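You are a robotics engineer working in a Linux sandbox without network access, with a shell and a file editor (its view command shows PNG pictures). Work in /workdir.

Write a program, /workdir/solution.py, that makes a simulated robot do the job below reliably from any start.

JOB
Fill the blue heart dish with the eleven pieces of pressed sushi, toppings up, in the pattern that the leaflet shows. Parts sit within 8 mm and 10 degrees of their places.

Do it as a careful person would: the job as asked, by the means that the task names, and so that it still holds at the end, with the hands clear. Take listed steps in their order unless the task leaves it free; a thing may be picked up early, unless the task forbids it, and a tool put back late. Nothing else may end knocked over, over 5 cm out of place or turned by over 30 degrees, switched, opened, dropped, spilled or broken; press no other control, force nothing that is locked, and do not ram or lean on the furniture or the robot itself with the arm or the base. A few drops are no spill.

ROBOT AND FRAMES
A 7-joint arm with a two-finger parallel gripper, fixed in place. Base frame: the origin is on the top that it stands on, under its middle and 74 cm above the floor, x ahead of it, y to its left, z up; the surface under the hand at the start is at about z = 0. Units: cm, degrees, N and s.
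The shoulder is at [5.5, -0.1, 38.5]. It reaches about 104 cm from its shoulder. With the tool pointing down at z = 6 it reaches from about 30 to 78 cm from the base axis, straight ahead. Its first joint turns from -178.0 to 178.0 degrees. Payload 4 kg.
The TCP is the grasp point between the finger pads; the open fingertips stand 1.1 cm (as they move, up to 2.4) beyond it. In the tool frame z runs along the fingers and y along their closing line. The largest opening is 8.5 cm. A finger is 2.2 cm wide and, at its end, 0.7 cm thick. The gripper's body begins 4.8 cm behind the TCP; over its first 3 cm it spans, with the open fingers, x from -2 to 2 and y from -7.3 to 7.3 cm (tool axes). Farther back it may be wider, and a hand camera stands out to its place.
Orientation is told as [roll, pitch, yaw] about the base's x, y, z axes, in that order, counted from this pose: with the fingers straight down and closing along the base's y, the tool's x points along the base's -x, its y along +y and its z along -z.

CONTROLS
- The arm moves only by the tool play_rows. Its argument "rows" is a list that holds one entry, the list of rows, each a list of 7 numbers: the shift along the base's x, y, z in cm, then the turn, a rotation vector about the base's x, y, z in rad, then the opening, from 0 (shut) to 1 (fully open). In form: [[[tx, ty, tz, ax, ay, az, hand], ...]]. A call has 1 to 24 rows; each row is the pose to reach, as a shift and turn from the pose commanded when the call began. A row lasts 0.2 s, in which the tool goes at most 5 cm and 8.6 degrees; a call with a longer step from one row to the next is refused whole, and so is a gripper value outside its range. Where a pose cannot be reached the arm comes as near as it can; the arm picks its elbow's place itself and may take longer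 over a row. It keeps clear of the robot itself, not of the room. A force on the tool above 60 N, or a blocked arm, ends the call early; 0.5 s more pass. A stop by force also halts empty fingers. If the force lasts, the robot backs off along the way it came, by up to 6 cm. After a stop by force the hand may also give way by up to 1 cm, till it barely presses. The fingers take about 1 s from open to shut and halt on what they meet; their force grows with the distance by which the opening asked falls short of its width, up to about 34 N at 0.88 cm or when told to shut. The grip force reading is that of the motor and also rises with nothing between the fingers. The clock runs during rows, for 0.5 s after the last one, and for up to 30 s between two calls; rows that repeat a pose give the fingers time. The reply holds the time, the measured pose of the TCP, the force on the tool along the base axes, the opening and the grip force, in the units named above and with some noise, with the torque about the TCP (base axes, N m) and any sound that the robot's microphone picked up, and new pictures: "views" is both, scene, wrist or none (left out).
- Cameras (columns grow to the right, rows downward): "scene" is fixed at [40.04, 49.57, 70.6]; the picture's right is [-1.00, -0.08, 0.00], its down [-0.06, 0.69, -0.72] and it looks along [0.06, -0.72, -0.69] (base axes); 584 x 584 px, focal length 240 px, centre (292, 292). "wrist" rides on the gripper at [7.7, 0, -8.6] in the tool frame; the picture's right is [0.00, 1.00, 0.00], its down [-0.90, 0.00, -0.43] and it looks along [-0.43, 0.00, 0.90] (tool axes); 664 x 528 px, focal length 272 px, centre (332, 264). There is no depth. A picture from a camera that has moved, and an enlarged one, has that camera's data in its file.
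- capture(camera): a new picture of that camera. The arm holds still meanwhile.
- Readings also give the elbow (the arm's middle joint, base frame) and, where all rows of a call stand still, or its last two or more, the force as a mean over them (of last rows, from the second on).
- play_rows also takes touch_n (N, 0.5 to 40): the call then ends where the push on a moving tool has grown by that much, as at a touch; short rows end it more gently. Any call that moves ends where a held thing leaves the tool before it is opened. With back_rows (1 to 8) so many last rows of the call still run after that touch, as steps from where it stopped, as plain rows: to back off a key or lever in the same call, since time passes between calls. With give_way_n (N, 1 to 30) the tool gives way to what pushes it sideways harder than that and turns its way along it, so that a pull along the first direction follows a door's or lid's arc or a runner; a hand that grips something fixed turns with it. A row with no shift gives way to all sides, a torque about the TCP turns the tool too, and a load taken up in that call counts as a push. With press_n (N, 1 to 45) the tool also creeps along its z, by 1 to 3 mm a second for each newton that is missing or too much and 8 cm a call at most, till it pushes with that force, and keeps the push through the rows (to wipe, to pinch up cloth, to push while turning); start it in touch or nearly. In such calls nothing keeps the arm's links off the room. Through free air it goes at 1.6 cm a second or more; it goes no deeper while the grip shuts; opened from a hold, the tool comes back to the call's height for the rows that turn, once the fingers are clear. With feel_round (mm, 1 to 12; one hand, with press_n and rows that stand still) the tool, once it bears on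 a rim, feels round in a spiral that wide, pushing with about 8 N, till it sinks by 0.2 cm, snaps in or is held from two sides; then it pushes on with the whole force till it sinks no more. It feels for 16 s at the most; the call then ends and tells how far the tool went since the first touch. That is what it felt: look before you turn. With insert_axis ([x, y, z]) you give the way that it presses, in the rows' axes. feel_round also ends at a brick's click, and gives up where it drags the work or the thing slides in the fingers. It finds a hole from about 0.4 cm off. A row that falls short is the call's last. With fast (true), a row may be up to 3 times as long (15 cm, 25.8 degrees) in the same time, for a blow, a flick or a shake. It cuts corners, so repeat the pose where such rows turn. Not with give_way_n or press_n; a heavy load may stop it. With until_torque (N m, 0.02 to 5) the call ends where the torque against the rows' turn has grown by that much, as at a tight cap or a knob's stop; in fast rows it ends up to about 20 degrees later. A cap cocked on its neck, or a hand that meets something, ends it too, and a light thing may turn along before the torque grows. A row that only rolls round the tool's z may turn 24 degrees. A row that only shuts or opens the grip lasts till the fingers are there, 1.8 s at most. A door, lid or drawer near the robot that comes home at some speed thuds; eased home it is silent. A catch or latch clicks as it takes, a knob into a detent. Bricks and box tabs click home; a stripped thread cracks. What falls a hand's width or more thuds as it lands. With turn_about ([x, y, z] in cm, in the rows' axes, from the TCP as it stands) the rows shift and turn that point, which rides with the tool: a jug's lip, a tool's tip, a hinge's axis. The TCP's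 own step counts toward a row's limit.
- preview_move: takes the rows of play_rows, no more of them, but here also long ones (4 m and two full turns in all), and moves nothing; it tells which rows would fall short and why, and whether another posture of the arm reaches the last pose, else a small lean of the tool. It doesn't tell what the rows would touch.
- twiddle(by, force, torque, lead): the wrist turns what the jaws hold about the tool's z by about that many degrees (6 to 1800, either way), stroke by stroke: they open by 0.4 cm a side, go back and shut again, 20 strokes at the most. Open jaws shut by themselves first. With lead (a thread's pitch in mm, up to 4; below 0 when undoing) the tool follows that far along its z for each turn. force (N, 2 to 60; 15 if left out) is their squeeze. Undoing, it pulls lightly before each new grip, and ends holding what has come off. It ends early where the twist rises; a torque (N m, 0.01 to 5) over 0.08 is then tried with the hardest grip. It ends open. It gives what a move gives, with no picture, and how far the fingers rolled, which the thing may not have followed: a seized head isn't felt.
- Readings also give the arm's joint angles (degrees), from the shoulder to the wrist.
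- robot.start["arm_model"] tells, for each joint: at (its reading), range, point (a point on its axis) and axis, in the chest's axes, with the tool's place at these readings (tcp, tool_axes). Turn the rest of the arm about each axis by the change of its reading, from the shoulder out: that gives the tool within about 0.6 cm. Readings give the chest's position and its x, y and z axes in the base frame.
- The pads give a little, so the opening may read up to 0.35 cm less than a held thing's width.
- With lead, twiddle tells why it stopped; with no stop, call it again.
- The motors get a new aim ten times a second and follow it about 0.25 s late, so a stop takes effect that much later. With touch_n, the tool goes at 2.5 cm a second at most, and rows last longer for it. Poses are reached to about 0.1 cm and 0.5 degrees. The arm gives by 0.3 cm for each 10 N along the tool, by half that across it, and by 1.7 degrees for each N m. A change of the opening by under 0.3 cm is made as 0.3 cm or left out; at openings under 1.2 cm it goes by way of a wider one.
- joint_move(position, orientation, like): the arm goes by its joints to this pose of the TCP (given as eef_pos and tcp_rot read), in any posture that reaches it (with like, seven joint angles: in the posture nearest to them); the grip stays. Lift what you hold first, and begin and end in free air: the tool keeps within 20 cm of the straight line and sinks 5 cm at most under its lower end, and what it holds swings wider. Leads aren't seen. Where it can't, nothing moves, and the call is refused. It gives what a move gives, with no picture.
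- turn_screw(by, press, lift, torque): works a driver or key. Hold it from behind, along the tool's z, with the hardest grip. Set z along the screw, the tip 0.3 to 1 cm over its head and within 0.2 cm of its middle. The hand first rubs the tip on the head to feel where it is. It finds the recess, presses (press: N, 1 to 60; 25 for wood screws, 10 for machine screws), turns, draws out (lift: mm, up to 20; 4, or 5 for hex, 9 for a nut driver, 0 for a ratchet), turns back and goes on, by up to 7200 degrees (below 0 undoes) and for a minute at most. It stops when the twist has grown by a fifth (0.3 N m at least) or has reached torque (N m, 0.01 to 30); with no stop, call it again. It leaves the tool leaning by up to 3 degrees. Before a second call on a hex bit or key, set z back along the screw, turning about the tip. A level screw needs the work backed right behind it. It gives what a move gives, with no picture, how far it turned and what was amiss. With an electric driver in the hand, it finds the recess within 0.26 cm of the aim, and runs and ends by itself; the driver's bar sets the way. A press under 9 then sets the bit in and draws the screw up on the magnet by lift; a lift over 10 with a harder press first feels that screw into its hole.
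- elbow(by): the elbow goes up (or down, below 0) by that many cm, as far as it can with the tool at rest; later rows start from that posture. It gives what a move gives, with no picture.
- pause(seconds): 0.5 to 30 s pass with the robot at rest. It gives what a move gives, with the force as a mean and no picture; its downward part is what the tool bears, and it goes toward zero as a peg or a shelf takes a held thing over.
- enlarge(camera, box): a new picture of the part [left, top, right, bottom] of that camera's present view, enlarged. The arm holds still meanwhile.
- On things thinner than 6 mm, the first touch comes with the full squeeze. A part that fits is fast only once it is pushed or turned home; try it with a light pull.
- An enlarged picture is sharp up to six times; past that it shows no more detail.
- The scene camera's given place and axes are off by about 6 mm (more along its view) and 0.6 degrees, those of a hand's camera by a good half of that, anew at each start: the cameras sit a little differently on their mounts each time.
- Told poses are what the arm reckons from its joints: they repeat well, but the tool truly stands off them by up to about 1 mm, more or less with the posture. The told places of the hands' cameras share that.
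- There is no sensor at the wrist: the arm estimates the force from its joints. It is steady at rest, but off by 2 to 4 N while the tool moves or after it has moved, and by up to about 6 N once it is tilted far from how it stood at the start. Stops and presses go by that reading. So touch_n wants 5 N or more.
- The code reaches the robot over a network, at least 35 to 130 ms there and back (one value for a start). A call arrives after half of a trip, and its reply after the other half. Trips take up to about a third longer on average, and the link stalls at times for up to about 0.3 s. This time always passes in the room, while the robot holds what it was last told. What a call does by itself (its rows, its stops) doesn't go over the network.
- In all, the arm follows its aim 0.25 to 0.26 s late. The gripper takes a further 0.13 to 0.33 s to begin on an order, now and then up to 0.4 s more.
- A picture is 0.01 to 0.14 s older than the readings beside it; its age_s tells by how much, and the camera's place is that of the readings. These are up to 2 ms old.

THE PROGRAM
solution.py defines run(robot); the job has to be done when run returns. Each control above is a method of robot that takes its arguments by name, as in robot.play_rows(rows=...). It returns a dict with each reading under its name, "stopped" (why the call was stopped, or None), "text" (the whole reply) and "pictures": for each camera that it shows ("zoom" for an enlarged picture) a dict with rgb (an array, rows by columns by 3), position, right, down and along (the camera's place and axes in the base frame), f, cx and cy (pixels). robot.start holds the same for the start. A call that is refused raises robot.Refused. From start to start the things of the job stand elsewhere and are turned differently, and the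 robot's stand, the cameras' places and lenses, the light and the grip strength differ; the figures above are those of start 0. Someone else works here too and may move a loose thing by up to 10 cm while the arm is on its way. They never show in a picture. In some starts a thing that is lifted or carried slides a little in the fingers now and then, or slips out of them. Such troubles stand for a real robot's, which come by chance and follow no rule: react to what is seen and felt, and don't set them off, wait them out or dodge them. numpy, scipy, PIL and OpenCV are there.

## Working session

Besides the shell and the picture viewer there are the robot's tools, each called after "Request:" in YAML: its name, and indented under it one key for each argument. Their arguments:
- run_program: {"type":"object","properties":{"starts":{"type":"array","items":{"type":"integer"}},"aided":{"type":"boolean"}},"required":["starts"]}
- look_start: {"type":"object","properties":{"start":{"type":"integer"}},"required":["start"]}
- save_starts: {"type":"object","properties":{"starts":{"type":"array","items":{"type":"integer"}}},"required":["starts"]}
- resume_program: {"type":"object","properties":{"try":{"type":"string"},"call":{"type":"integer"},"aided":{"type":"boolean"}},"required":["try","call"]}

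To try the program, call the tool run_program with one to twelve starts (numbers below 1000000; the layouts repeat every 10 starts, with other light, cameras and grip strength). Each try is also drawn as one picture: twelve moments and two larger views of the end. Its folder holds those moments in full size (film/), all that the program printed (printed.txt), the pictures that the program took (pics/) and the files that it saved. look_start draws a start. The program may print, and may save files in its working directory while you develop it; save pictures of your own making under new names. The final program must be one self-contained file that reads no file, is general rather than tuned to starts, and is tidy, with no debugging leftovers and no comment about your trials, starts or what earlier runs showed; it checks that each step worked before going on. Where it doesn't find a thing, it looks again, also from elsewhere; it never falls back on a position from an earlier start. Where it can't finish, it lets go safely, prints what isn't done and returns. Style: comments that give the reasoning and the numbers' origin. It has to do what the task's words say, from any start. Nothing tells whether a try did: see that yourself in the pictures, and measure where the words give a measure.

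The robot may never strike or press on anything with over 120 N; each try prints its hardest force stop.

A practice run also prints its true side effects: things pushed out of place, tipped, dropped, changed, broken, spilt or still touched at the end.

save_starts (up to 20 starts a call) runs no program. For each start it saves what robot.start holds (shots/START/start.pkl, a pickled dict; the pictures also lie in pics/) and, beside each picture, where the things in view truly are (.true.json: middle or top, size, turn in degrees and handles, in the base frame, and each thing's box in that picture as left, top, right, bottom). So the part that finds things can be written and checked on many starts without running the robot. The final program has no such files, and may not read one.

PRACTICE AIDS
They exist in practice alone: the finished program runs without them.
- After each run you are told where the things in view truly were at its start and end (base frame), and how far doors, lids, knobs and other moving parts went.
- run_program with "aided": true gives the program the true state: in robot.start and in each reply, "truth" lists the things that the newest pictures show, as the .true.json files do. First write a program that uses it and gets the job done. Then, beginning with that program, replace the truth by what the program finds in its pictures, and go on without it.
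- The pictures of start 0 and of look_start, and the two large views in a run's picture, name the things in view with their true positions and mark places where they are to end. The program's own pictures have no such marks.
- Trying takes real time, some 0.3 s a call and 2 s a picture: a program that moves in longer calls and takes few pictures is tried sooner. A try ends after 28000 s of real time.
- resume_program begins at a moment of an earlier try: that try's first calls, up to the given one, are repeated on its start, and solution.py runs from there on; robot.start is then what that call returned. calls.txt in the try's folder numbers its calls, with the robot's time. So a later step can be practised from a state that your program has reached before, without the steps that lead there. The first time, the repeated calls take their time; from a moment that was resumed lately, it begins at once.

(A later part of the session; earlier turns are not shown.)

```bash
cd /workdir && wc -l vision.py job.py debug.py && cat job.py
```

```text
  502 vision.py
  852 job.py
  109 debug.py
 1463 total


# ---------------------------------------------------------------- moving

# A tool pose is x, y, z of the TCP; the heading of the camera's side; the pitch about the closing
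# line, which leans the wrist towards that heading; and the roll, which is that line's own slope.
FULL_GAP = 8.5
AXIS = np.array([6.0, 0.0])      # where the first joint's axis meets the table
WRIST_BACK, WRIST_LEAST = 31.0, 24.8     # the wrist lies this far behind the TCP, and folds no nearer to AXIS
HIGH = 32.0                      # a TCP this high clears the leaflet (26.5)
FELT = 0.35                      # a motor force from which on the jaws hold something; empty they read 0.1 N


class GiveUp(Exception):
    """The job cannot go on."""


def azimuth(xy):
    return np.degrees(np.arctan2(xy[1] - AXIS[1], xy[0] - AXIS[0]))


def tool_axes(tool):
    return Rotation.from_euler("ZXY", tool[[3, 5, 4]], degrees=True).as_matrix() * [1, -1, -1]


def wrist_from_axis(tool):
    return tool[:2] - WRIST_BACK * tool_axes(tool)[:2, 2] - AXIS


def shifted(tool, x, y, z):
    return tool + [x, y, z, 0, 0, 0]


def at_height(tool, z):
    return shifted(tool, 0, 0, z - tool[2])


def in_reach(tool):
    """The pose, moved outwards as far as the wrist needs it."""
    wrist = wrist_from_axis(tool)
    return shifted(tool, *(wrist * max(0, WRIST_LEAST / np.linalg.norm(wrist) - 1)), 0)


def upright(tool, z):
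    return in_reach(np.array([*tool[:2], z, tool[3], 0, 0]))


def drawn_back(tool, rise):
    """The pose moved back along the fingers until it is that much higher."""
    along = tool_axes(tool)[:, 2]
    return shifted(tool, *(along * rise / along[2]))


def between(start, goal, step, turn_step):
    """Even steps from one pose to another, the last of which is the goal."""
    count = int(max(np.linalg.norm((goal - start)[:3]) / step, np.abs(goal - start)[3:].sum() / turn_step)) + 1
    return np.linspace(start, goal, count + 1)[1:]


class Arm:
    """Keeps track of the commanded pose, since rows count from that and not from the measured one."""

    def __init__(self, robot):
        self.robot, self.reply = robot, robot.start
        self.gap, self.mount = FULL_GAP, np.zeros(6)
        # The last joint tells how the hand is wound up, which the orientation alone does not.
        self.tool = np.array([0, 0, 0, azimuth(robot.start["eef_pos"]) + robot.start["joint angles"][6], 0, 0])
        self.take_measured_pose()

    def take_measured_pose(self):
        axes = Rotation.from_euler("xyz", self.reply["tcp_rot"], degrees=True).as_matrix() * [-1, -1, 1]
        heading, roll, pitch = Rotation.from_matrix(axes).as_euler("ZXY", degrees=True)
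        self.tool = np.array([*self.reply["eef_pos"], self.tool[3] + wrap(heading - self.tool[3]), pitch, roll])

    def path(self, goals, step, turn_step):
        """One call's poses on the way through the goals, each with the number of goals passed by then."""
        path, last = [], self.tool
        for number, goal in enumerate(goals):
            for via in [*map(in_reach, between(last, goal, step, turn_step)[:-1]), goal]:
                path += [(tool, number) for tool in between(last, via, step + 0.4, turn_step)]
                last = via
            path[-1] = goal, number + 1
        return path[:24]

    def rows(self, path, gap):
        rows, before = [], np.zeros(3)
        for tool, _ in path:
            spin = Rotation.from_matrix(tool_axes(tool) @ tool_axes(self.tool).T).as_rotvec()
            if np.linalg.norm(spin - before) > np.pi:    # past half a turn the vector would flip
                spin *= 1 - 2 * np.pi / np.linalg.norm(spin)
            rows.append([*(tool[:3] - self.tool[:3]), *spin, gap / FULL_GAP])
            before = spin
        return [rows]

    def reaches(self, goals, gap):
        """Whether the arm can go through these poses without meeting its limits or its own stand."""
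        try:
            return "would fall short" not in self.robot.preview_move(rows=self.rows(self.path(goals, 20, 60), gap))
        except self.robot.Refused:
            return False

    def mind_elbow(self):
        """Left to itself the elbow wanders sideways, towards the walls; in free air it is put back on top."""
        aside = turn(self.reply["elbow"][:2] - AXIS, -azimuth(AXIS + wrist_from_axis(self.tool)))[1]
        if abs(aside) > 12 and self.tool[2] > 6:
            self.robot.elbow(by=25)

    def mind_posture(self):
        """Where the shoulder or the wrist is almost straight, it may come out of that flipped by half a turn,
        which leaves the joints no room to turn. This flips it back; the hand swings out by some 10 cm."""
        if max(abs(self.reply["joint angles"][k]) for k in (2, 4)) > 90:
            turned = Rotation.from_matrix(tool_axes(self.tool) * [-1, 1, -1]).as_euler("xyz", degrees=True)
            plain = [azimuth(self.tool), 25, 0, 130, 0, 25, self.tool[3] - azimuth(self.tool)]
            with suppress(self.robot.Refused):
                self.reply = self.robot.joint_move(position=list(self.tool[:3]), orientation=list(turned), like=plain)
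                self.take_measured_pose()

    def go(self, *goals, gap=None, step=4.0, **options):
        """Moves through the goals, step cm a row. False if it does not get there."""
        self.gap = self.gap if gap is None else gap
        goals, stops = list(goals), 0
        while goals and stops < 6:
            path = self.path(goals, step, 8.4)
            self.reply = self.robot.play_rows(rows=self.rows(path, self.gap), **options)
            stopped = self.reply["stopped"]
            if not stopped and np.linalg.norm(self.reply["eef_pos"] - path[-1][0][:3]) < 0.5:
                self.tool, goals = path[-1][0], goals[path[-1][1]:]
                self.mind_elbow()
                continue
            self.take_measured_pose()
            # With so light a grip a reported loss may be none; the next picture decides.
            if stopped and "left the tool" not in str(stopped):
                return False
            reached = min(path, key=lambda p: np.linalg.norm(p[0] - self.tool))[1]
            goals, stops = goals[min(reached, len(goals) - 1):], stops + 1
            if not stopped and self.tool[2] > 6:         # fell short at the robot's own stand: go round it
                goals.insert(0, shifted(self.tool, *(1.5 * unit(azimuth(self.tool))), 0))
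        return not goals

    def travel(self, goal, z, **options):
        """Goes to the goal, or as near as the arm reaches, no lower than z: up, across, then down."""
        z = max(z, min(self.tool[2], goal[2]))
        ways = [at_height(self.tool, z)] * int(self.tool[2] < z) + [at_height(goal, z)] * int(goal[2] < z)
        for _ in range(2):
            if self.go(*ways, goal, **options) or not self.reply["stopped"]:
                return
            ways = [upright(self.tool, z + 3), at_height(goal, z + 3)]
        raise GiveUp(f"the arm is stopped on its way ({self.reply['stopped']})")

    def feels(self):
        """Whether the jaws press on something, by a mean of the motor's force, which is noisy."""
        replies = [self.reply] + [self.robot.pause(seconds=0.5) for _ in range(2)]
        return np.mean([reply["grasp_force"] for reply in replies]) > FELT

    def look(self, point=None, half=0.0):
        """The wrist picture: all of it, or enlarged to half cm around a point."""
        if point is None:
            return View(self.robot.capture(camera="wrist")["pictures"]["wrist"], self.mount, self.gap)
        lens = self.robot.start["pictures"]["wrist"]
        size = np.array(lens["rgb"].shape[1::-1])
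        q = CAMERA_AXES @ ((point - self.tool[:3]) @ tool_axes(self.tool) - CAMERA_AT)
        radius = np.minimum(lens["f"] * half / max(q[2], 1) * size / size[1], size / 2)
        middle = np.clip([lens["cx"], lens["cy"]] + lens["f"] * q[:2] / max(q[2], 1), radius, size - radius)
        box = [int(v) for v in (*(middle - radius), *(middle + radius))]
        return View(self.robot.enlarge(camera="wrist", box=box)["pictures"]["zoom"], self.mount, self.gap)

    def hand(self):
        """1 if the camera is swung to the left of the arm, else -1."""
        return 1 if self.tool[3] > azimuth(self.tool) else -1

    def over(self, xy, z, swing=None):
        """A pose from which the camera looks down on xy. It sees 19 degrees ahead of straight down and
        35 back to the fingers, so it stands 8 ahead. swing is its heading from the radial one."""
        if swing is None:
            swing = np.clip(self.tool[3] - azimuth(self.tool), -100, 100)
        heading = azimuth(xy) + swing
        back = CAMERA_AT[0] - (z - CAMERA_AT[2] - RIM_Z) * np.tan(np.radians(8))
        return in_reach(np.array([*(xy - back * unit(heading)), z, heading, 0, 0]))


# ---------------------------------------------------------------- planning

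# The leaflet's pattern in the dish's frame, in its order: four fans, two bars, five squares.
Slot = namedtuple("Slot", "kind xy yaw")
FAN = LOBE / 2 - 0.025           # a fan's middle from the lobe's: half its box and a 0.1 joint
SLOTS = [Slot("salmon", (LOBE + FAN, -FAN), -90), Slot("salmon", (-FAN, LOBE + FAN), 90),
         Slot("tuna", (LOBE + FAN, FAN), 0), Slot("tuna", (FAN, LOBE + FAN), 0),
         Slot("cucumber", (CELL / 2, -CELL), 0), Slot("cucumber", (-CELL, CELL / 2), 90),
         Slot("radish", (-CELL, -CELL), 0), Slot("nori", (0, 0), 0),
         Slot("egg", (CELL, 0), 0), Slot("egg", (0, CELL), 0), Slot("radish", (CELL, CELL), 0)]
TOP_Z = FLOOR_Z + HEIGHT
WALL = LOBE + 0.29               # the rim's inner edge from a lobe's middle

# Where a shape is gripped, its width there, and the headings that close on it so. A fan is taken
# from its apex to the middle of its arc, for its weight lies on that line.
Hold = namedtuple("Hold", "at width sides")
HOLD = dict(fan=Hold((-0.61, -0.61), 4.5, (135, -45)), bar=Hold((0, 0), 3.1, (0, 180)),
            square=Hold((0, 0), 3.1, (0, 90, 180, 270)))
# All lines along which a fallen piece can be gripped: a point, the direction, the width, a cost.
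# Taken by a side and the end of its arc, a fan hangs lopsided and tends to swing: a last resort.
LINES = dict(fan=[((-0.61, -0.61), (1, 1, 0), 4.5, 0), ((0, 0), (1, -1, 0), 6.3, 8),
                  ((-0.3, -0.3), (0, 0, 1), HEIGHT, 15),
                  ((0, -1.3), (1, 0, 0), 4.7, 60), ((-1.3, 0), (0, 1, 0), 4.7, 60)],
             bar=[((0, 0), (0, 1, 0), 3.1, 0), ((0, 0), (1, 0, 0), 6.4, 5), ((0, 0), (0, 0, 1), HEIGHT, 15)],
             square=[((0, 0), (0, 1, 0), 3.1, 0), ((0, 0), (1, 0, 0), 3.1, 0), ((0, 0), (0, 0, 1), HEIGHT, 15)])
# Closed further than 1 mm under a thing's width the jaws may press with 20 N, and rice dents from
# 7 N on. 1 mm gives about 1 N, under which a heavy piece creeps down a little while it is carried.
SQUEEZE = 0.1
PLAY = 1.0                       # the jaws open this much wider than the piece
CARRY_TIPS = TOP_Z + HEIGHT + 0.3        # even a piece hanging from the very tips clears the others
# Points of the gripper's body and of the camera, in the tool frame.
BODY = np.array([*product((-2, 0, 2), (-7.3, -4.5, 0, 4.5, 7.3), [-4.8]), (10, -1.5, -7.5), (10, 1.5, -7.5)])
# The pitches and rolls at which a fallen piece may be let go; beyond them the hand meets the table.
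LEANS = [(pitch, 0) for pitch in range(-55, 26, 5)] + [(0, -45), (0, 45)]

Grasp = namedtuple("Grasp", "cost side pitch depth spin")
TOO_HARD = 40                    # a grasp's cost from which on it is not tried


def in_dish(dish, local):
    """A pose in the dish's frame, in the base frame."""
    return flat(dish[:2] + turn(local[:2], dish[3]), local[2], dish[3] + local[3])


def wall_room(xy):
    """How far points of the dish's frame lie inside its wall."""
    x, y = xy[..., 0], xy[..., 1]
    return np.maximum(*(np.minimum(a + WALL, WALL - np.hypot(np.maximum(a - LOBE, 0), b)) for a, b in ((x, y), (y, x))))


def best_place(number, filled):
    """The pose in the dish that shares a slot's spare room evenly between the wall, the pieces that
    are there and those still to come."""
    slot = SLOTS[number]
    points = turn(OUTLINE[SHAPE[slot.kind]].points[:, :2], slot.yaw)
    others = [(SHAPE[s.kind], filled.get(k, flat(s.xy, TOP_Z, s.yaw))) for k, s in enumerate(SLOTS) if k != number]

    def crowding(xy):
        gaps = [wall_room(xy + points).min()] + [-depth_in(shape, pose, xy + points).max() for shape, pose in others]
        return np.exp(-np.array(gaps) / 0.1).sum()

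    options = dict(initial_simplex=slot.xy + 0.1 * CORNERS[:3], xatol=0.005, fatol=1e-3)
    return flat(minimize(crowding, slot.xy, method="Nelder-Mead", options=options).x, TOP_Z, slot.yaw)


def tool_for(shape, pose, side, pitch, depth):
    """The tool pose that holds a level piece with the fingertips depth under its top."""
    middle = pose[:2] + turn(HOLD[shape].at, pose[3])
    heading = azimuth(middle) + wrap(pose[3] + side - azimuth(middle))
    under = middle - depth / 2 * np.tan(np.radians(pitch)) * unit(heading)
    tips = np.array([*under, pose[2] - depth, heading, pitch, 0])
    return shifted(tips, *(-tool_axes(tips)[:, 2] * fingertip(HOLD[shape].width)))


def dip(pitch):
    """How far a pitched fingertip's corner reaches under its middle."""
    return PAD_HALF * abs(np.sin(np.radians(pitch)))


def tilt_cost(angle):
    """What it costs to let a piece go at that tilt. Under 53 degrees it falls upright by itself. One
    that lies on its topping can only be brought onto its side in one go, and needs a second."""
    return 0.02 * angle ** 2 if angle < 48 else 100 + 0.02 * (angle - 90) ** 2


def hand_points(width):
    """Points of the hand, with those that the fingers sweep as they close to that width. A finger
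    is 0.7 thick at its tip and thickens from there."""
    return np.vstack([BODY, [(x, y * (width / 2 + k * (PLAY / 2 + 0.8 + 0.6 * back)), fingertip(width) - back)
                             for x, y, k, back in product(np.linspace(-PAD_HALF, PAD_HALF, 4), (-1, 1),
                                                          (0, 0.33, 0.67, 1), (0, 0.6, 1.3, 2.5))]])


# ---------------------------------------------------------------- the job

# Places to look round from (distance from AXIS, azimuth). The first five overlap so that all
# within easy reach is seen twice; the others serve when something is still missing.
FAR = 50                         # further out the hand would come near the walls
STATIONS = [AXIS + r * unit(a) for r, angles in ((33, (-75, -50, -25, 0, 25)), (FAR, (35, 15, -5, -25, -50, -75)),
                                                 (33, (-100, -62, -37, -12, 12, 50, 75))) for a in angles]
# Places round a fallen piece that show it from above and some 25 degrees aslant from four sides:
# outwards, to the left, and the camera's swing.
RING = [(0, 20, 90), (18, 0, 90), (0, 0, 0), (-14, 0, -90), (0, -20, -90)]
< truncated lines 289-597 >
...  # If the light hides the piece time after time, it is set in by feel; the check after that remains.
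        return expected if self.home is not None and self.failures > 1 else None

    def dish_under_hand(self, view, held):
        """The dish's pose from what shows of its rim and its pieces, or None if it has been moved."""
        parts = [OUTLINE["dish"]]
        for number, local in self.filled.items():
            points, normals, sort = OUTLINE[SHAPE[SLOTS[number].kind]]
            parts.append((place(points, shifted(local, 0, 0, -RIM_Z)), place(normals, flat((0, 0), 0, local[3])), sort))
        whole = Outline(*map(np.concatenate, zip(*parts)))
        dish, support = snap([view], whole, self.dish, [0.08, 0.08, 0, 0.3, 0, 0], self.blockers() + [held])
        # Fingers and shadows cost some support, but a dish that stands elsewhere gets 0.3 at most.
        return dish if support > 0.35 else self.dish if self.failures > 1 else None

    def measure(self, kind, expected, side):
        """The held piece's pose and the dish's; None if either is not where it should be."""
        held = self.in_hand(self.arm.look(expected[:3], 5), kind, expected, side)
        dish = None if held is None else self.dish_under_hand(self.arm.look(), (SHAPE[kind], held))
        return (None, None) if dish is None else (held, dish)

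    def set_in(self, number, grasp, depth):
        """Carries the held piece to its slot and lets go. False if it is still held, or was lost."""
        arm, kind = self.arm, SLOTS[number].kind
        shape = SHAPE[kind]
        local = best_place(number, self.filled) + [0, 0, 0, grasp.spin, 0, 0]
        expected = at_height(in_dish(self.dish, local), CARRY_TIPS + dip(grasp.pitch) + depth)
        hover = tool_for(shape, expected, grasp.side, grasp.pitch, depth)
        self.trail[kind] = list(np.linspace(hover[:2], arm.tool[:2], 3))
        arm.go(shifted(arm.tool, 0, 0, 1), step=1)
        if not arm.go(drawn_back(arm.tool, max(0, hover[2] - arm.tool[2])), hover, step=3):
            return False
        held, dish = self.measure(kind, shifted(expected, 0, 0, -0.25), grasp.side)
        if held is None:
            return False
        target = in_dish(dish, local)
        twist = target[3] - held[3]
        tips = self.lowest_tips(shape, target, grasp.side)
        down = min(CARRY_TIPS - max(tips, RIM_Z + 0.13), held[2] - TOP_Z - 0.1)
        xy = target[:2] + turn(hover[:2] - held[:2], twist)
        above = np.array([*xy, hover[2] - 0.1, hover[3] + twist, *hover[4:]])
        arm.go(above, step=1)
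        arm.go(at_height(above, hover[2] - down), step=0.6)
        # A piece that has caught on something is pushed up or tilted in the fingers, and the dish
        # may have been moved even now.
        expected = flat(target[:2], held[2] - down, target[3])
        lowered, _ = self.measure(kind, expected, grasp.side)
        fits = lowered is not None and max(lowered[2] - expected[2], np.linalg.norm(lowered[:2] - expected[:2])) < 0.35
        if fits:
            arm.go(arm.tool, arm.tool, gap=HOLD[shape].width + 0.7)
            self.home = None
        arm.go(above, step=1.5)
        return fits

    def set_down(self):
        """Sets down whatever is in the hand at its home, slowly and by touch, and clears it."""
        if self.home is not None:
            arm, home, self.home = self.arm, self.home, None
            z = max(arm.tool[2], home[2] + 4.5)
            arm.go(at_height(arm.tool, z), drawn_back(home, z - home[2]), drawn_back(home, 2), step=3)
            arm.go(shifted(home, 0, 0, 0.1), step=0.6, touch_n=8)
            arm.go(arm.tool, arm.tool, gap=min(arm.gap + PLAY, FULL_GAP))
            arm.go(drawn_back(arm.tool, 5), step=2)

    def fill(self):
        """One attempt at the next slot."""
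        number, pose = self.choose()
        shape, found = SHAPE[SLOTS[number].kind], self.close_in(number, pose)
        if found is None:
            return
        pose, grasp = found
        tool = tool_for(shape, pose, *grasp[1:4])
        if self.pick(tool, HOLD[shape].width, grasp.depth + 0.5, grasp.depth - 0.6) \
                and self.set_in(number, grasp, grasp.depth - (self.arm.tool[2] - tool[2])):
            aslant = self.arm.look(self.slot_pose(number)[:3], 5)
            self.inspect([*self.filled, number])
            # From above, a piece that rests on an edge looks much like one that is down.
            if number in self.filled and snap([aslant], sunk(shape), in_dish(self.dish, self.filled[number]),
                                              [0.06, 0.06, 0, 0.5, 0, 0])[1] < 0.6:
                del self.filled[number]
        else:
            self.set_down()
            self.look_at_dish()
        self.failures += 1
        if number in self.filled:
            self.failures = self.hunts[SLOTS[number].kind] = 0

    # -- getting a piece back

    def ring(self, centre):
        """Enlarged views of a place from all round."""
        arm, views = self.arm, []
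        for out, left, swing in RING[::arm.hand()]:
            xy = centre[:2] + turn([out, left], azimuth(centre)) - AXIS
            arm.travel(arm.over(AXIS + xy * min(1, FAR / np.linalg.norm(xy)), HIGH, swing), HIGH, step=4.5)
            views.append(arm.look(centre, 8))
        return views

    def hunt(self, kind):
        """The pose of a piece that is not where it should be, and the views of it: sought where it was last
        handled, in the dish, and then all over the table. A likely blob from above gets a closer look."""
        arm, shape, tried = self.arm, SHAPE[kind], []
        palettes = {name: palette(samples) for name, samples in self.colours.items()}
        places = self.trail[kind] + [self.dish_middle()[:2]]
        for xy in places + sorted(STATIONS[:12], key=lambda xy: np.linalg.norm(xy - places[0])):
            arm.travel(arm.over(xy, HIGH), HIGH, gap=FULL_GAP, step=4.5)
            centre = np.r_[xy, TRAY_Z + HEIGHT]
            view = arm.look(centre, 13)
            blobs = cv2.GaussianBlur(evidence(view, palettes, kind, self.known(), centre, 0).max(2), (0, 0),
                                     0.7 * view.scale(centre), borderType=cv2.BORDER_CONSTANT)
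            peaks = np.argwhere((blobs == maximum_filter(blobs, int(3 * view.scale(centre)))) & (blobs > 0.15))
            for ray in view.rays(peaks[np.argsort(-blobs[tuple(peaks.T)])][:2, ::-1]):
                centre = view.eye + ray * (centre[2] - view.eye[2]) / ray[2]
                if any(np.linalg.norm(centre - other) < 1.5 for other in tried):
                    continue
                tried.append(centre)
                views = self.ring(centre)
                maps = [evidence(v, palettes, kind, self.known(), centre, 6) for v in views]
                pose, merit = locate(views, maps, shape, centre)
                if merit > 0.3:          # whether it lies level, the edges of its top tell more finely
                    level, support = snap(views, sunk(shape), flat(pose, *pose[2:4]), [0.15, 0.15, 0.15, 3, 0, 0])
                    return level if tilt(pose) < 12 and support > 0.58 else pose, views
        raise GiveUp(f"a {kind} piece is not to be found")

    def neighbours(self, pose, views):
        """The loose pieces beside a fallen one, the nearest first. They are measured anew, for it may have hit them."""
        found = []
        for kind, poses in self.loose.items():
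            for other in [p for p in poses if np.linalg.norm(p[:2] - pose[:2]) < 7]:
                moved, support = snap(views, OUTLINE[SHAPE[kind]], other, [0.4, 0.4, 0, 5, 0, 0])
                if support > 0.5:
                    other[:] = moved
                    found.append((kind, other))
        return sorted(found, key=lambda piece: np.linalg.norm(piece[1][:2] - pose[:2]))

    def clearance(self, tool, width, but=None):
        points = tool[:3] + hand_points(width) @ tool_axes(tool).T
        return (points[:, 2] - self.ground(points[:, :2], but)).min()

    def grips(self, shape, pose):
        """Ways to grip a piece however it lies: cost, tool pose and width. The nearer to its middle the
        pads lie, the less it swings between them, so the tips go as far past that as there is room."""
        for at, line, width, cost in LINES[shape]:
            middle, end = place(np.array([[*at, -HEIGHT / 2]]) + [[0, 0, 0], line], pose)
            for y, pitch in product(np.outer([1, -1], end - middle) / np.linalg.norm(line), range(-45, 31, 5)):
                heading = azimuth(middle) + wrap(np.degrees(np.arctan2(-y[0], y[1])) - azimuth(middle))
                tips = np.array([*middle, heading, pitch, np.degrees(np.arcsin(y[2].clip(-1, 1)))])
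                for past in (0.8, 0.55, 0.3, 0.05, -0.2, -0.45) if abs(tips[5]) < 40 else ():
                    tool = shifted(tips, *(tool_axes(tips)[:, 2] * (past - fingertip(width))))
                    if self.clearance(tool, width, pose) > 0.15 and self.strain(tool) < 2 * TOO_HARD:
                        awkward = (pitch / 12) ** 2 + (tips[5] / 10) ** 2 + 15 * (0.8 - past)
                        yield cost + self.strain(tool) + awkward, tool, width
                        break

    def relay(self, kind, pose):
        """Takes a piece to a free place on a tray and leans it towards upright on the way.

        Gripped by its faces it is rolled instead. What has failed before should not come up again
        and again, so the more searches the piece has needed, the more chance has a say."""
        arm, shape = self.arm, SHAPE[kind]
        self.strays = [stray for stray in self.strays if stray[1] is not pose]
        self.loose[kind] = [other for other in self.loose[kind] if other is not pose]
        body = place(SKIN[shape].points, pose)
        frame = place(np.eye(3), pose) - pose[:3]        # the piece's own axes, as rows

        def carried(grip, xy, swing, lean):
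            """The tool pose that holds the piece 0.4 over a tray at xy, and the piece's axes there."""
            tool = np.array([0, 0, 0, azimuth(xy) + swing, *lean])
            rotation = tool_axes(grip) @ tool_axes(tool).T
            points = (body - grip[:3]) @ rotation
            return shifted(tool, *(xy - points.mean(0)[:2]), TRAY_Z + 0.4 - points[:, 2].min()), frame @ rotation

        turns = []
        for cost, grip, width in self.grips(shape, pose):
            cost += RANDOM.exponential(6 * max(0, self.hunts[kind] - 1))
            for lean in LEANS:
                left = np.degrees(np.arccos(carried(grip, pose[:2], 0, lean)[1][2, 2].clip(-1, 1)))
                turns.append((cost + tilt_cost(left) + (np.hypot(*lean) / 12) ** 2, grip, width, lean))
        places = [xy for xy in self.tray_places + [pose[:2]] if not self.is_taken(xy, 3.5) and self.dish_room(xy) < -4]
        turns.sort(key=lambda t: t[0])
        options = []
        for (cost, grip, width, lean), xy, swing in product(turns[:60], places, range(-150, 151, 30)):
            (end, axes), way = carried(grip, xy, swing, lean), np.linalg.norm(xy - pose[:2])
            # Left on its side, it is easiest to stand up with the topping away from the robot.
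            cost -= 15 * (axes[2, 2] < 0.6) * (axes[2, :2] @ unit(azimuth(xy)) - 1)
            options.append((cost + self.strain(end) + 0.1 * way + 20 * (way < 2), grip, width, xy, swing, lean))
        for _, grip, width, xy, swing, lean in sorted(options, key=lambda o: o[0])[:300]:
            end, axes = carried(grip, xy, swing, lean)
            lands = flat(xy, TRAY_Z + HEIGHT, np.degrees(np.arctan2(axes[0, 1], axes[0, 0])))
            # The hand turns about the vertical while it is upright, for then it sweeps least.
            ways = [in_reach(drawn_back(grip, 9)), grip, shifted(grip, 0, 0, 6),
                    upright(grip, 11), upright(end, 11), drawn_back(end, 5), end]
            if self.strain(end) < TOO_HARD and self.clearance(end, width) > 0 \
                    and all(self.plan(lands, k)[0].cost < TOO_HARD for k in self.wanted(kind)) \
                    and arm.reaches(ways, width + PLAY):
                break
        else:
            raise GiveUp(f"the fingers cannot get at a {kind} piece")
        self.trail[kind] = [pose[:2]]
        arm.travel(ways[0], 14, gap=width + PLAY)
        if self.pick(grip, width, 3, 1.2):
            self.trail[kind] = list(np.linspace(xy, pose[:2], 3))
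            end = carried(arm.tool, xy, swing, lean)[0]
            arm.go(shifted(arm.tool, 0, 0, 1.5), step=0.8)
            if arm.go(*ways[2:-1], step=3):
                self.home = end
            self.set_down()
        arm.go(upright(arm.tool, 12))

    def easy(self, kind, pose):
        """Whether there is a grip that is neither shallow nor lopsided."""
        return any(cost < 25 for cost, _, _ in self.grips(SHAPE[kind], pose))

    def recover(self):
        """Accounts for the missing pieces. One that cannot be fetched as it lies goes back to a tray,
        the topmost first; so nothing is ever set in on top of a stray."""
        beside = {}
        for kind in self.missing():
            pose, views = self.hunt(kind)
            self.hunts[kind] += 1
            beside[kind] = self.neighbours(pose, views)
            slots = [k for k in self.wanted(kind) if self.in_slot(k, pose) is not None]
            if slots:
                self.filled[slots[0]] = self.in_slot(slots[0], pose)
            # If fetching it from where it lies keeps failing, every third time it is moved.
            elif tilt(pose) == 0 and self.dish_room(pose[:2]) < -2 and self.hunts[kind] % 3 \
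                    and all(self.try_out(pose, k) is not None for k in self.wanted(kind)):
                self.loose[kind].append(pose)
            else:
                self.strays.append((kind, pose))
        if self.strays:
            piece = kind, pose = max(self.strays, key=lambda s: place(SKIN[SHAPE[s[0]]].points, s[1])[:, 2].mean())
            if self.hunts[kind] > 2 or not self.easy(kind, pose):        # then a neighbour makes room first
                piece = next((other for other in beside[kind] if self.easy(*other)), piece)
            self.relay(*piece)
            self.strays = []
        self.look_at_dish()

    def work(self):
        views = self.find_dish()
        self.calibrate()
        self.survey(views)
        for _ in range(5 * len(SLOTS)):
            if len(self.filled) == len(SLOTS):
                return
            if self.missing():
                self.recover()
            else:
                self.fill()


def run(robot):
    job = Job(robot)
    try:
        job.work()
    except (GiveUp, robot.Refused) as reason:
        print("Stopped:", reason)
    finally:
        job.set_down()
        job.arm.go(at_height(job.arm.tool, max(job.arm.tool[2], 16)))
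    missing = [slot.kind for number, slot in enumerate(SLOTS) if number not in job.filled]
    print("Not in place: " + ", ".join(missing) if missing else "All eleven pieces are in place.")
```

```bash
cd /workdir && sed -n 285,600p job.py
```

```text
class Job:
    def __init__(self, robot):
        self.arm = Arm(robot)
        self.dish = self.leaflet = None
        self.filled = {}                 # slot number: pose in the dish's frame
        self.loose = {kind: [] for kind in SHAPE}        # poses of the pieces still to be fetched
        self.strays = []                 # kinds and poses of those that cannot be fetched as they lie
        self.trail = {kind: [] for kind in SHAPE}        # where the last piece of a kind was handled
        self.colours = {name: [rgb * RANDOM.lognormal(0, 0.06, (20, 3))] for name, rgb in PLAIN_RGB.items()}
        self.tray_places = []            # where the pieces stood at first
        self.home = None                 # the tool pose at which to set down the piece in the hand
        self.failures = 0                # attempts in a row that filled no slot
        self.hunts = {kind: 0 for kind in SHAPE}         # searches for a kind since it last filled a slot

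    # -- what stands where

    def placed(self):
        return [(SLOTS[k].kind, in_dish(self.dish, local)) for k, local in self.filled.items()]

    def blockers(self):
        return [(SHAPE[kind], pose) for kind, pose in self.placed()]

    def known(self):
        return self.placed() + self.strays + [(kind, pose) for kind, poses in self.loose.items() for pose in poses]

    def is_taken(self, xy, margin):
        """Whether a place lies within margin of a known piece."""
        return any(depth_in(SHAPE[kind], pose, xy) > -margin for kind, pose in self.known())

    def dish_room(self, xy):
        return wall_room(turn(xy - self.dish[:2], -self.dish[3]))

    def dish_middle(self):
        return place(np.array([[1.5, 1.5, 0]]), self.dish)[0]

    def slot_pose(self, number, spin=0):
        return in_dish(self.dish, flat(SLOTS[number].xy, TOP_Z, SLOTS[number].yaw + spin))

    def wanted(self, kind):
        """The free slots for a kind of piece."""
        return [k for k, slot in enumerate(SLOTS) if slot.kind == kind and k not in self.filled]

    def missing(self):
        """The kinds that have more free slots than known loose pieces."""
        return [kind for kind in SHAPE if len(self.loose[kind]) < len(self.wanted(kind))]

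    def ground(self, xy, but=None):
        """The height of the highest thing known to lie under each point, but for the piece at that pose."""
        room = self.dish_room(xy)
        height = np.select([room > 0.25, room > -0.6], [FLOOR_Z, RIM_Z], TRAY_Z)
        for kind, pose in self.known():
            if pose is but or np.linalg.norm(xy - pose[:2], axis=1).min() > 4.5:
                continue
            if tilt(pose) == 0:
                height = np.maximum(height, pose[2] * (depth_in(SHAPE[kind], pose, xy) > -0.2))
            else:
                body = place(SKIN[SHAPE[kind]].points, pose)
                height = np.maximum(height, (body[:, 2] * (cdist(xy, body[:, :2]) < 0.4)).max(1))
        return height

    def learn_colours(self, view, kind, pose):
        for name, samples in zip((kind, "rice"), view.samples(SHAPE[kind], pose)):
            self.colours[name].append(samples)

    # -- looking round

    def stations(self, near=None):
        """Pictures from high up, one after another: the five main ones first, or those nearest a place."""
        arm, spots = self.arm, list(STATIONS)
        if near is not None:
            spots.sort(key=lambda xy: np.linalg.norm(xy - near))
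        elif azimuth(arm.tool) > azimuth(spots[2]):
            spots[:5] = spots[4::-1]
        swing = 90 * arm.hand()          # the picture's long side lies radially
        for xy in spots:
            arm.travel(arm.over(xy, HIGH, swing), HIGH, gap=FULL_GAP, step=4.5)
            yield arm.look()

    def find_dish(self, near=None):
        """Looks round until two views agree on the dish, as they do not on its picture in the leaflet."""
        views, sightings = [], []
        for view in self.stations(near):
            views.append(view)
            for _, start in view.search("dish", view.eye[:2], 22, RIM_Z)[:1]:
                if snap([view], OUTLINE["dish"], start, [0.25, 0.25, 0.5, 1.5, 0, 0])[1] > 0.55:
                    sightings.append(start)
            for a, b in combinations(sightings[::-1], 2):
                if np.linalg.norm(a[:2] - b[:2]) < 2 and abs(wrap(a[3] - b[3])) < 10:
                    self.dish = a
                    return views
        raise GiveUp("the dish is not to be found")

    def calibrate(self):
        """Finds the camera's true mount from the dish, seen from two sides, two heights and aside."""
        arm = self.arm
        for _ in range(3):
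            middle, hand, views = self.dish_middle(), arm.hand(), []
            for aside, z, swing in ((9, 28, 90), (-9, 28, 90), (0, 15, 90), (0, 17, 0), (0, 15, -90)):
                arm.travel(arm.over(middle[:2] + hand * aside * unit(azimuth(middle) + 90), z, hand * swing), z)
                views.append(arm.look(middle, 12))
            mount, dish, misfit = fit_mount(views, self.dish)
            if misfit < 0.05:            # more means that the dish was moved meanwhile
                arm.mount[:], self.dish = mount, dish
                return
            self.find_dish(middle[:2])
        raise GiveUp("the views of the dish do not agree")

    def survey(self, views):
        """Looks round until each free slot has a piece. A piece counts once two views agree on it
        at a piece's height, which those printed on the upright leaflet never do."""
        sightings, seen = [], []
        for view in chain(views, self.stations()):
            seen.append(view)
            found = [(score, shape, pose) for shape in SKIN
                     for score, pose in view.search(shape, view.eye[:2], 33, TRAY_Z + HEIGHT, least=0.62)]
            found.sort(key=lambda f: -f[0])
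            for rank, (_, shape, pose) in enumerate(found):
                if self.is_taken(pose[:2], 1) or self.dish_room(pose[:2]) > -1 \
                        or any(depth_in(s, p, pose[:2]) > -1 for _, s, p in found[:rank]):
                    continue
                for kind in [k for k in self.missing() if SHAPE[k] == shape and view.coloured_like(k, pose)]:
                    if any(k == kind and np.linalg.norm(eye - view.eye) > 6 and np.linalg.norm((p - pose)[:2]) < 0.7
                           and abs(wrap(p[3] - pose[3], PERIOD[shape])) < 13 for k, p, eye in sightings):
                        self.loose[kind].append(pose)
                        self.tray_places.append(pose[:2])
                        break
                    sightings.append((kind, pose, view.eye))
            if not self.missing():
                break
        self.leaflet = find_leaflet(seen[:8])

    def look_at_dish(self, swing=None):
        """Measures the dish anew from above, and returns that view."""
        arm = self.arm
        for attempt in range(4):
            arm.travel(arm.over(self.dish_middle()[:2], 16, swing), 12)
            arm.mind_posture()
            view = arm.look(self.dish_middle(), 11.5)
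            dish, support = snap([view], OUTLINE["dish"], self.dish, [0.25, 0.25, 0, 1.5, 0, 0], self.blockers())
            if support > SURE - 0.05 * attempt:          # a fallen piece may hide some of the rim
                self.dish = dish
                return view
            self.find_dish(self.dish[:2])
        raise GiveUp("the dish does not show clearly")

    def in_slot(self, number, pose):
        """A piece's pose in the dish's frame if it sits in that slot, with a margin on 8 mm and 10 degrees."""
        kind, xy, yaw = SLOTS[number]
        local = turn(pose[:2] - self.dish[:2], -self.dish[3])
        off = wrap(pose[3] - self.dish[3] - yaw, PERIOD[SHAPE[kind]])
        sits = np.linalg.norm(local - xy) < 0.65 and abs(off) < 8 and abs(pose[2] - TOP_Z) < 0.3 and tilt(pose) < 6
        return flat(local, TOP_Z, yaw + off) if sits else None

    def inspect(self, numbers):
        """Checks the pieces in these slots. Glare may hide one, so a doubt gets a look from the other side."""
        found = {}
        for swing in (None, -70 * self.arm.hand()):
            view = self.look_at_dish(swing)
            for number in set(numbers) - set(found):
                kind = SLOTS[number].kind
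                pose, support = snap([view], sunk(SHAPE[kind]), self.slot_pose(number), [0.3, 0.3, 0, 4, 0, 0])
                local = self.in_slot(number, pose)
                if local is not None and support > SURE and view.coloured_like(kind, pose, burnt=True):
                    found[number] = local
            if len(found) == len(numbers):
                break
        self.filled = found

    # -- fetching a piece

    def strain(self, tool):
        """The cost of a pose for the arm."""
        swing, reach, axes = abs(tool[3] - azimuth(tool)), np.linalg.norm(tool[:2] - AXIS), tool_axes(tool)
        wrist = tool[:3] - WRIST_BACK * axes[:, 2]
        # A wound-up hand, and near the base the camera towards it.
        cost = (swing / 90) ** 4 + 100 * (swing > 168) + 0.1 * max(0, swing - 50) * max(0, 24 - reach)
        # A wrist too near the base, also once the hand has drawn back, or leant aside: both swing the elbow out.
        cost += 100 * max(0, WRIST_LEAST - min(np.linalg.norm(wrist_from_axis(t)) for t in (tool, drawn_back(tool, 5))))
        cost += (turn(wrist[:2] - AXIS, -azimuth(tool))[1] / 8) ** 4
        # Far from the food there may be a wall.
        cost += 20 * max(0, np.linalg.norm(wrist[:2] - [tool[:2], self.dish[:2], *self.tray_places], axis=1).min() - 17)
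        if self.leaflet is not None:     # the hand keeps 2 cm from it, and the wrist, which is thicker, 7
            normal, offset = self.leaflet
            room = min(((tool[:3] + BODY @ axes.T) @ normal).min() - 2, wrist @ normal - 7)
            cost += np.clip(8 * (offset - room), 0, 30)  # no veto, since the plane is wider than the leaflet
        return cost

    def lowest_tips(self, shape, pose, side):
        """How far down the open fingers can go beside a piece: to just over what lies under them."""
        inner = HOLD[shape].width / 2
        feet = np.array([[x, s * y] for x in np.linspace(-PAD_HALF, PAD_HALF, 5) for s in (-1, 1)
                         for y in np.linspace(inner, inner + PLAY / 2 + 0.9, 4)])
        return max(self.ground(pose[:2] + turn(HOLD[shape].at + turn(feet, side), pose[3]), pose).max(), FLOOR_Z) + 0.13

    def plan(self, pose, number):
        """The grasps that take a piece to a slot, the easiest first. The pitch stays, so the piece stays level."""
        shape, grasps = SHAPE[SLOTS[number].kind], []
        for side, spin in product(HOLD[shape].sides, range(0, 360, PERIOD[shape])):
            end = self.slot_pose(number, spin)
            # A deep grip is the safer, but where the tips must stay over the neighbours the piece
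            # has that much further to drop. Squares are light and hold at less.
            deepest = 1.6 if self.lowest_tips(shape, end, side) < TOP_Z else 1.15 if shape == "square" else 1.35
            room = pose[2] - self.lowest_tips(shape, pose, side)
            for pitch in range(-32, 33, 2):
                depth = min(deepest, room - dip(pitch))
                cost = sum(self.strain(tool_for(shape, p, side, pitch, depth)) for p in (pose, end))
                cost += abs(pitch) / 2 + 10 * (deepest - depth) + 100 * (depth < 0.7)
                grasps.append(Grasp(cost, side, pitch, depth, spin))
        return sorted(grasps)

    def try_out(self, pose, number):
        """The easiest grasp for which the arm reaches both ends, or None."""
        shape = SHAPE[SLOTS[number].kind]
        for grasp in self.plan(pose, number)[:40]:
            ends = [tool_for(shape, p, *grasp[1:4]) for p in (pose, self.slot_pose(number, grasp.spin))]
            ways = [drawn_back(end, rise) for end in ends for rise in (9, 0, 9)]
            if grasp.cost < TOO_HARD and self.arm.reaches(ways, HOLD[shape].width + PLAY):
                return grasp
        return None

    def choose(self):
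        """The next slot, and the piece for it that also leaves the other slot of its kind a good one.
        Among pieces of one shape the leaflet leaves the order free, so an awkward one can wait."""
        free = [k for k in range(len(SLOTS)) if k not in self.filled]
        for number in [k for k in free if SHAPE[SLOTS[k].kind] == SHAPE[SLOTS[free[0]].kind]]:
            kind = SLOTS[number].kind
            poses, later = self.loose[kind], [k for k in self.wanted(kind) if k != number]
            costs = np.array([self.plan(pose, number)[0].cost for pose in poses])
            rest = [min((self.plan(p, k)[0].cost for k in later for p in poses if p is not pose), default=0)
                    for pose in poses]
            if min(costs) < TOO_HARD:
                return number, poses.pop(np.argmin(np.where(costs < TOO_HARD, costs + rest, np.inf)))
        return free[0], self.loose[SLOTS[free[0]].kind].pop(0)

    def spot(self, view, kind, near, half):
        """The loose piece of that kind that shows nearest to a pose, or None."""
        shape = SHAPE[kind]
        starts = [pose for _, pose in view.search(shape, near[:2], half, near[2], least=0.56)]
        for start in sorted(starts, key=lambda p: np.linalg.norm(p[:2] - near[:2])):
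            if view.coloured_like(kind, start, burnt=half < 3) and not self.is_taken(start[:2], 1):
                pose, support = snap([view], OUTLINE[shape], start, [0.15, 0.15, 0.25, 3, 0, 0], self.blockers())
                if support > 0.6:
                    pose[3] = near[3] + wrap(pose[3] - near[3], PERIOD[shape])
                    return pose
        return None

    def close_in(self, number, pose):
        """Comes to rest just over a piece. Someone may be moving it, so it has to show at the same
        place from further up and from there. Returns its pose and the grasp, or None."""
        arm, kind = self.arm, SLOTS[number].kind
        shape = SHAPE[kind]
        for _ in range(6):
            self.trail[kind] = [pose[:2]]
            grasp = self.try_out(pose, number)
            if grasp is None:
                return None
            arm.travel(drawn_back(tool_for(shape, pose, *grasp[1:4]), 11), 12, gap=HOLD[shape].width + PLAY)
            before, pose = pose, self.spot(arm.look(), kind, pose, 10.5)
            if pose is None:
                return None
            if np.linalg.norm(pose[:2] - before[:2]) > 0.7 or abs(pose[3] - before[3]) > 12:
                continue
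            arm.go(drawn_back(tool_for(shape, pose, *grasp[1:4]), 4))
            view = arm.look(pose[:3], 5)
            closer = self.spot(view, kind, pose, 2)
            if closer is not None and np.linalg.norm(closer[:2] - pose[:2]) < 0.4:
                self.learn_colours(view, kind, closer)
                return closer, grasp
        return None

    def pick(self, tool, width, rise, spare):
        """Goes down from rise over a pose, or to within spare of it, and closes until the motor feels the piece."""
        arm = self.arm
        if not arm.go(drawn_back(tool, rise), step=2):
            return False
        if not arm.go(tool, step=1, touch_n=8):          # a tray's rim, say
            arm.go(drawn_back(arm.tool, 0.4), step=1)
        if np.linalg.norm(arm.tool[:3] - tool[:3]) < spare:
            for squeeze in SQUEEZE + 0.05 * np.arange(7):        # a piece may be dented, and so narrower
                arm.go(arm.tool, gap=width - squeeze)
                if arm.feels():
                    self.home = arm.tool
                    return True
                arm.go(arm.tool, gap=width + PLAY)       # the jaws make no steps under 0.3
        arm.go(drawn_back(arm.tool, rise), step=2)
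        return False

    # -- setting it in

    def in_hand(self, view, kind, expected, side):
        """The held piece's pose, or None. The pads keep it centred and narrow it by up to 0.3; it
        mainly slides down, and may turn."""
        shape, ahead, across = SHAPE[kind], unit(self.arm.tool[3]), unit(self.arm.tool[3] + 90)
        points, normals, sort = OUTLINE[shape]
        line = np.r_[unit(side + 90), 0]
        inwards = np.outer((points - [*HOLD[shape].at, 0]) @ line, line) / HOLD[shape].width
        spread = [[*(0.12 * ahead), 0, 0, 0, 0], [*(0.1 * across), 0, 0, 0, 0], [0, 0, 0.45, 0, 0, 0],
                  [0, 0, 0, 3, 0, 0], [0, 0, 0, 0, *(2 * across)]]
        pose, support = max((snap([view], Outline(points - by * inwards, normals, sort), expected, spread)
                             for by in (0.05, 0.17, 0.3)), key=lambda fit: fit[1])
        if support > 0.6 and view.coloured_like(kind, pose, burnt=True):
            self.learn_colours(view, kind, pose)
            return pose
        if not self.arm.feels():
            self.home = None
        # If the light hides the piece time after time, it is set in by feel; the check after that remains.
        return expected if self.home is not None and self.failures > 1 else None

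    def dish_under_hand(self, view, held):
        """The dish's pose from what shows of its rim and its pieces, or None if it has been moved."""
        parts = [OUTLINE["dish"]]
        for number, local in self.filled.items():
            points, normals, sort = OUTLINE[SHAPE[SLOTS[number].kind]]
            parts.append((place(points, shifted(local, 0, 0, -RIM_Z)), place(normals, flat((0, 0), 0, local[3])), sort))
```

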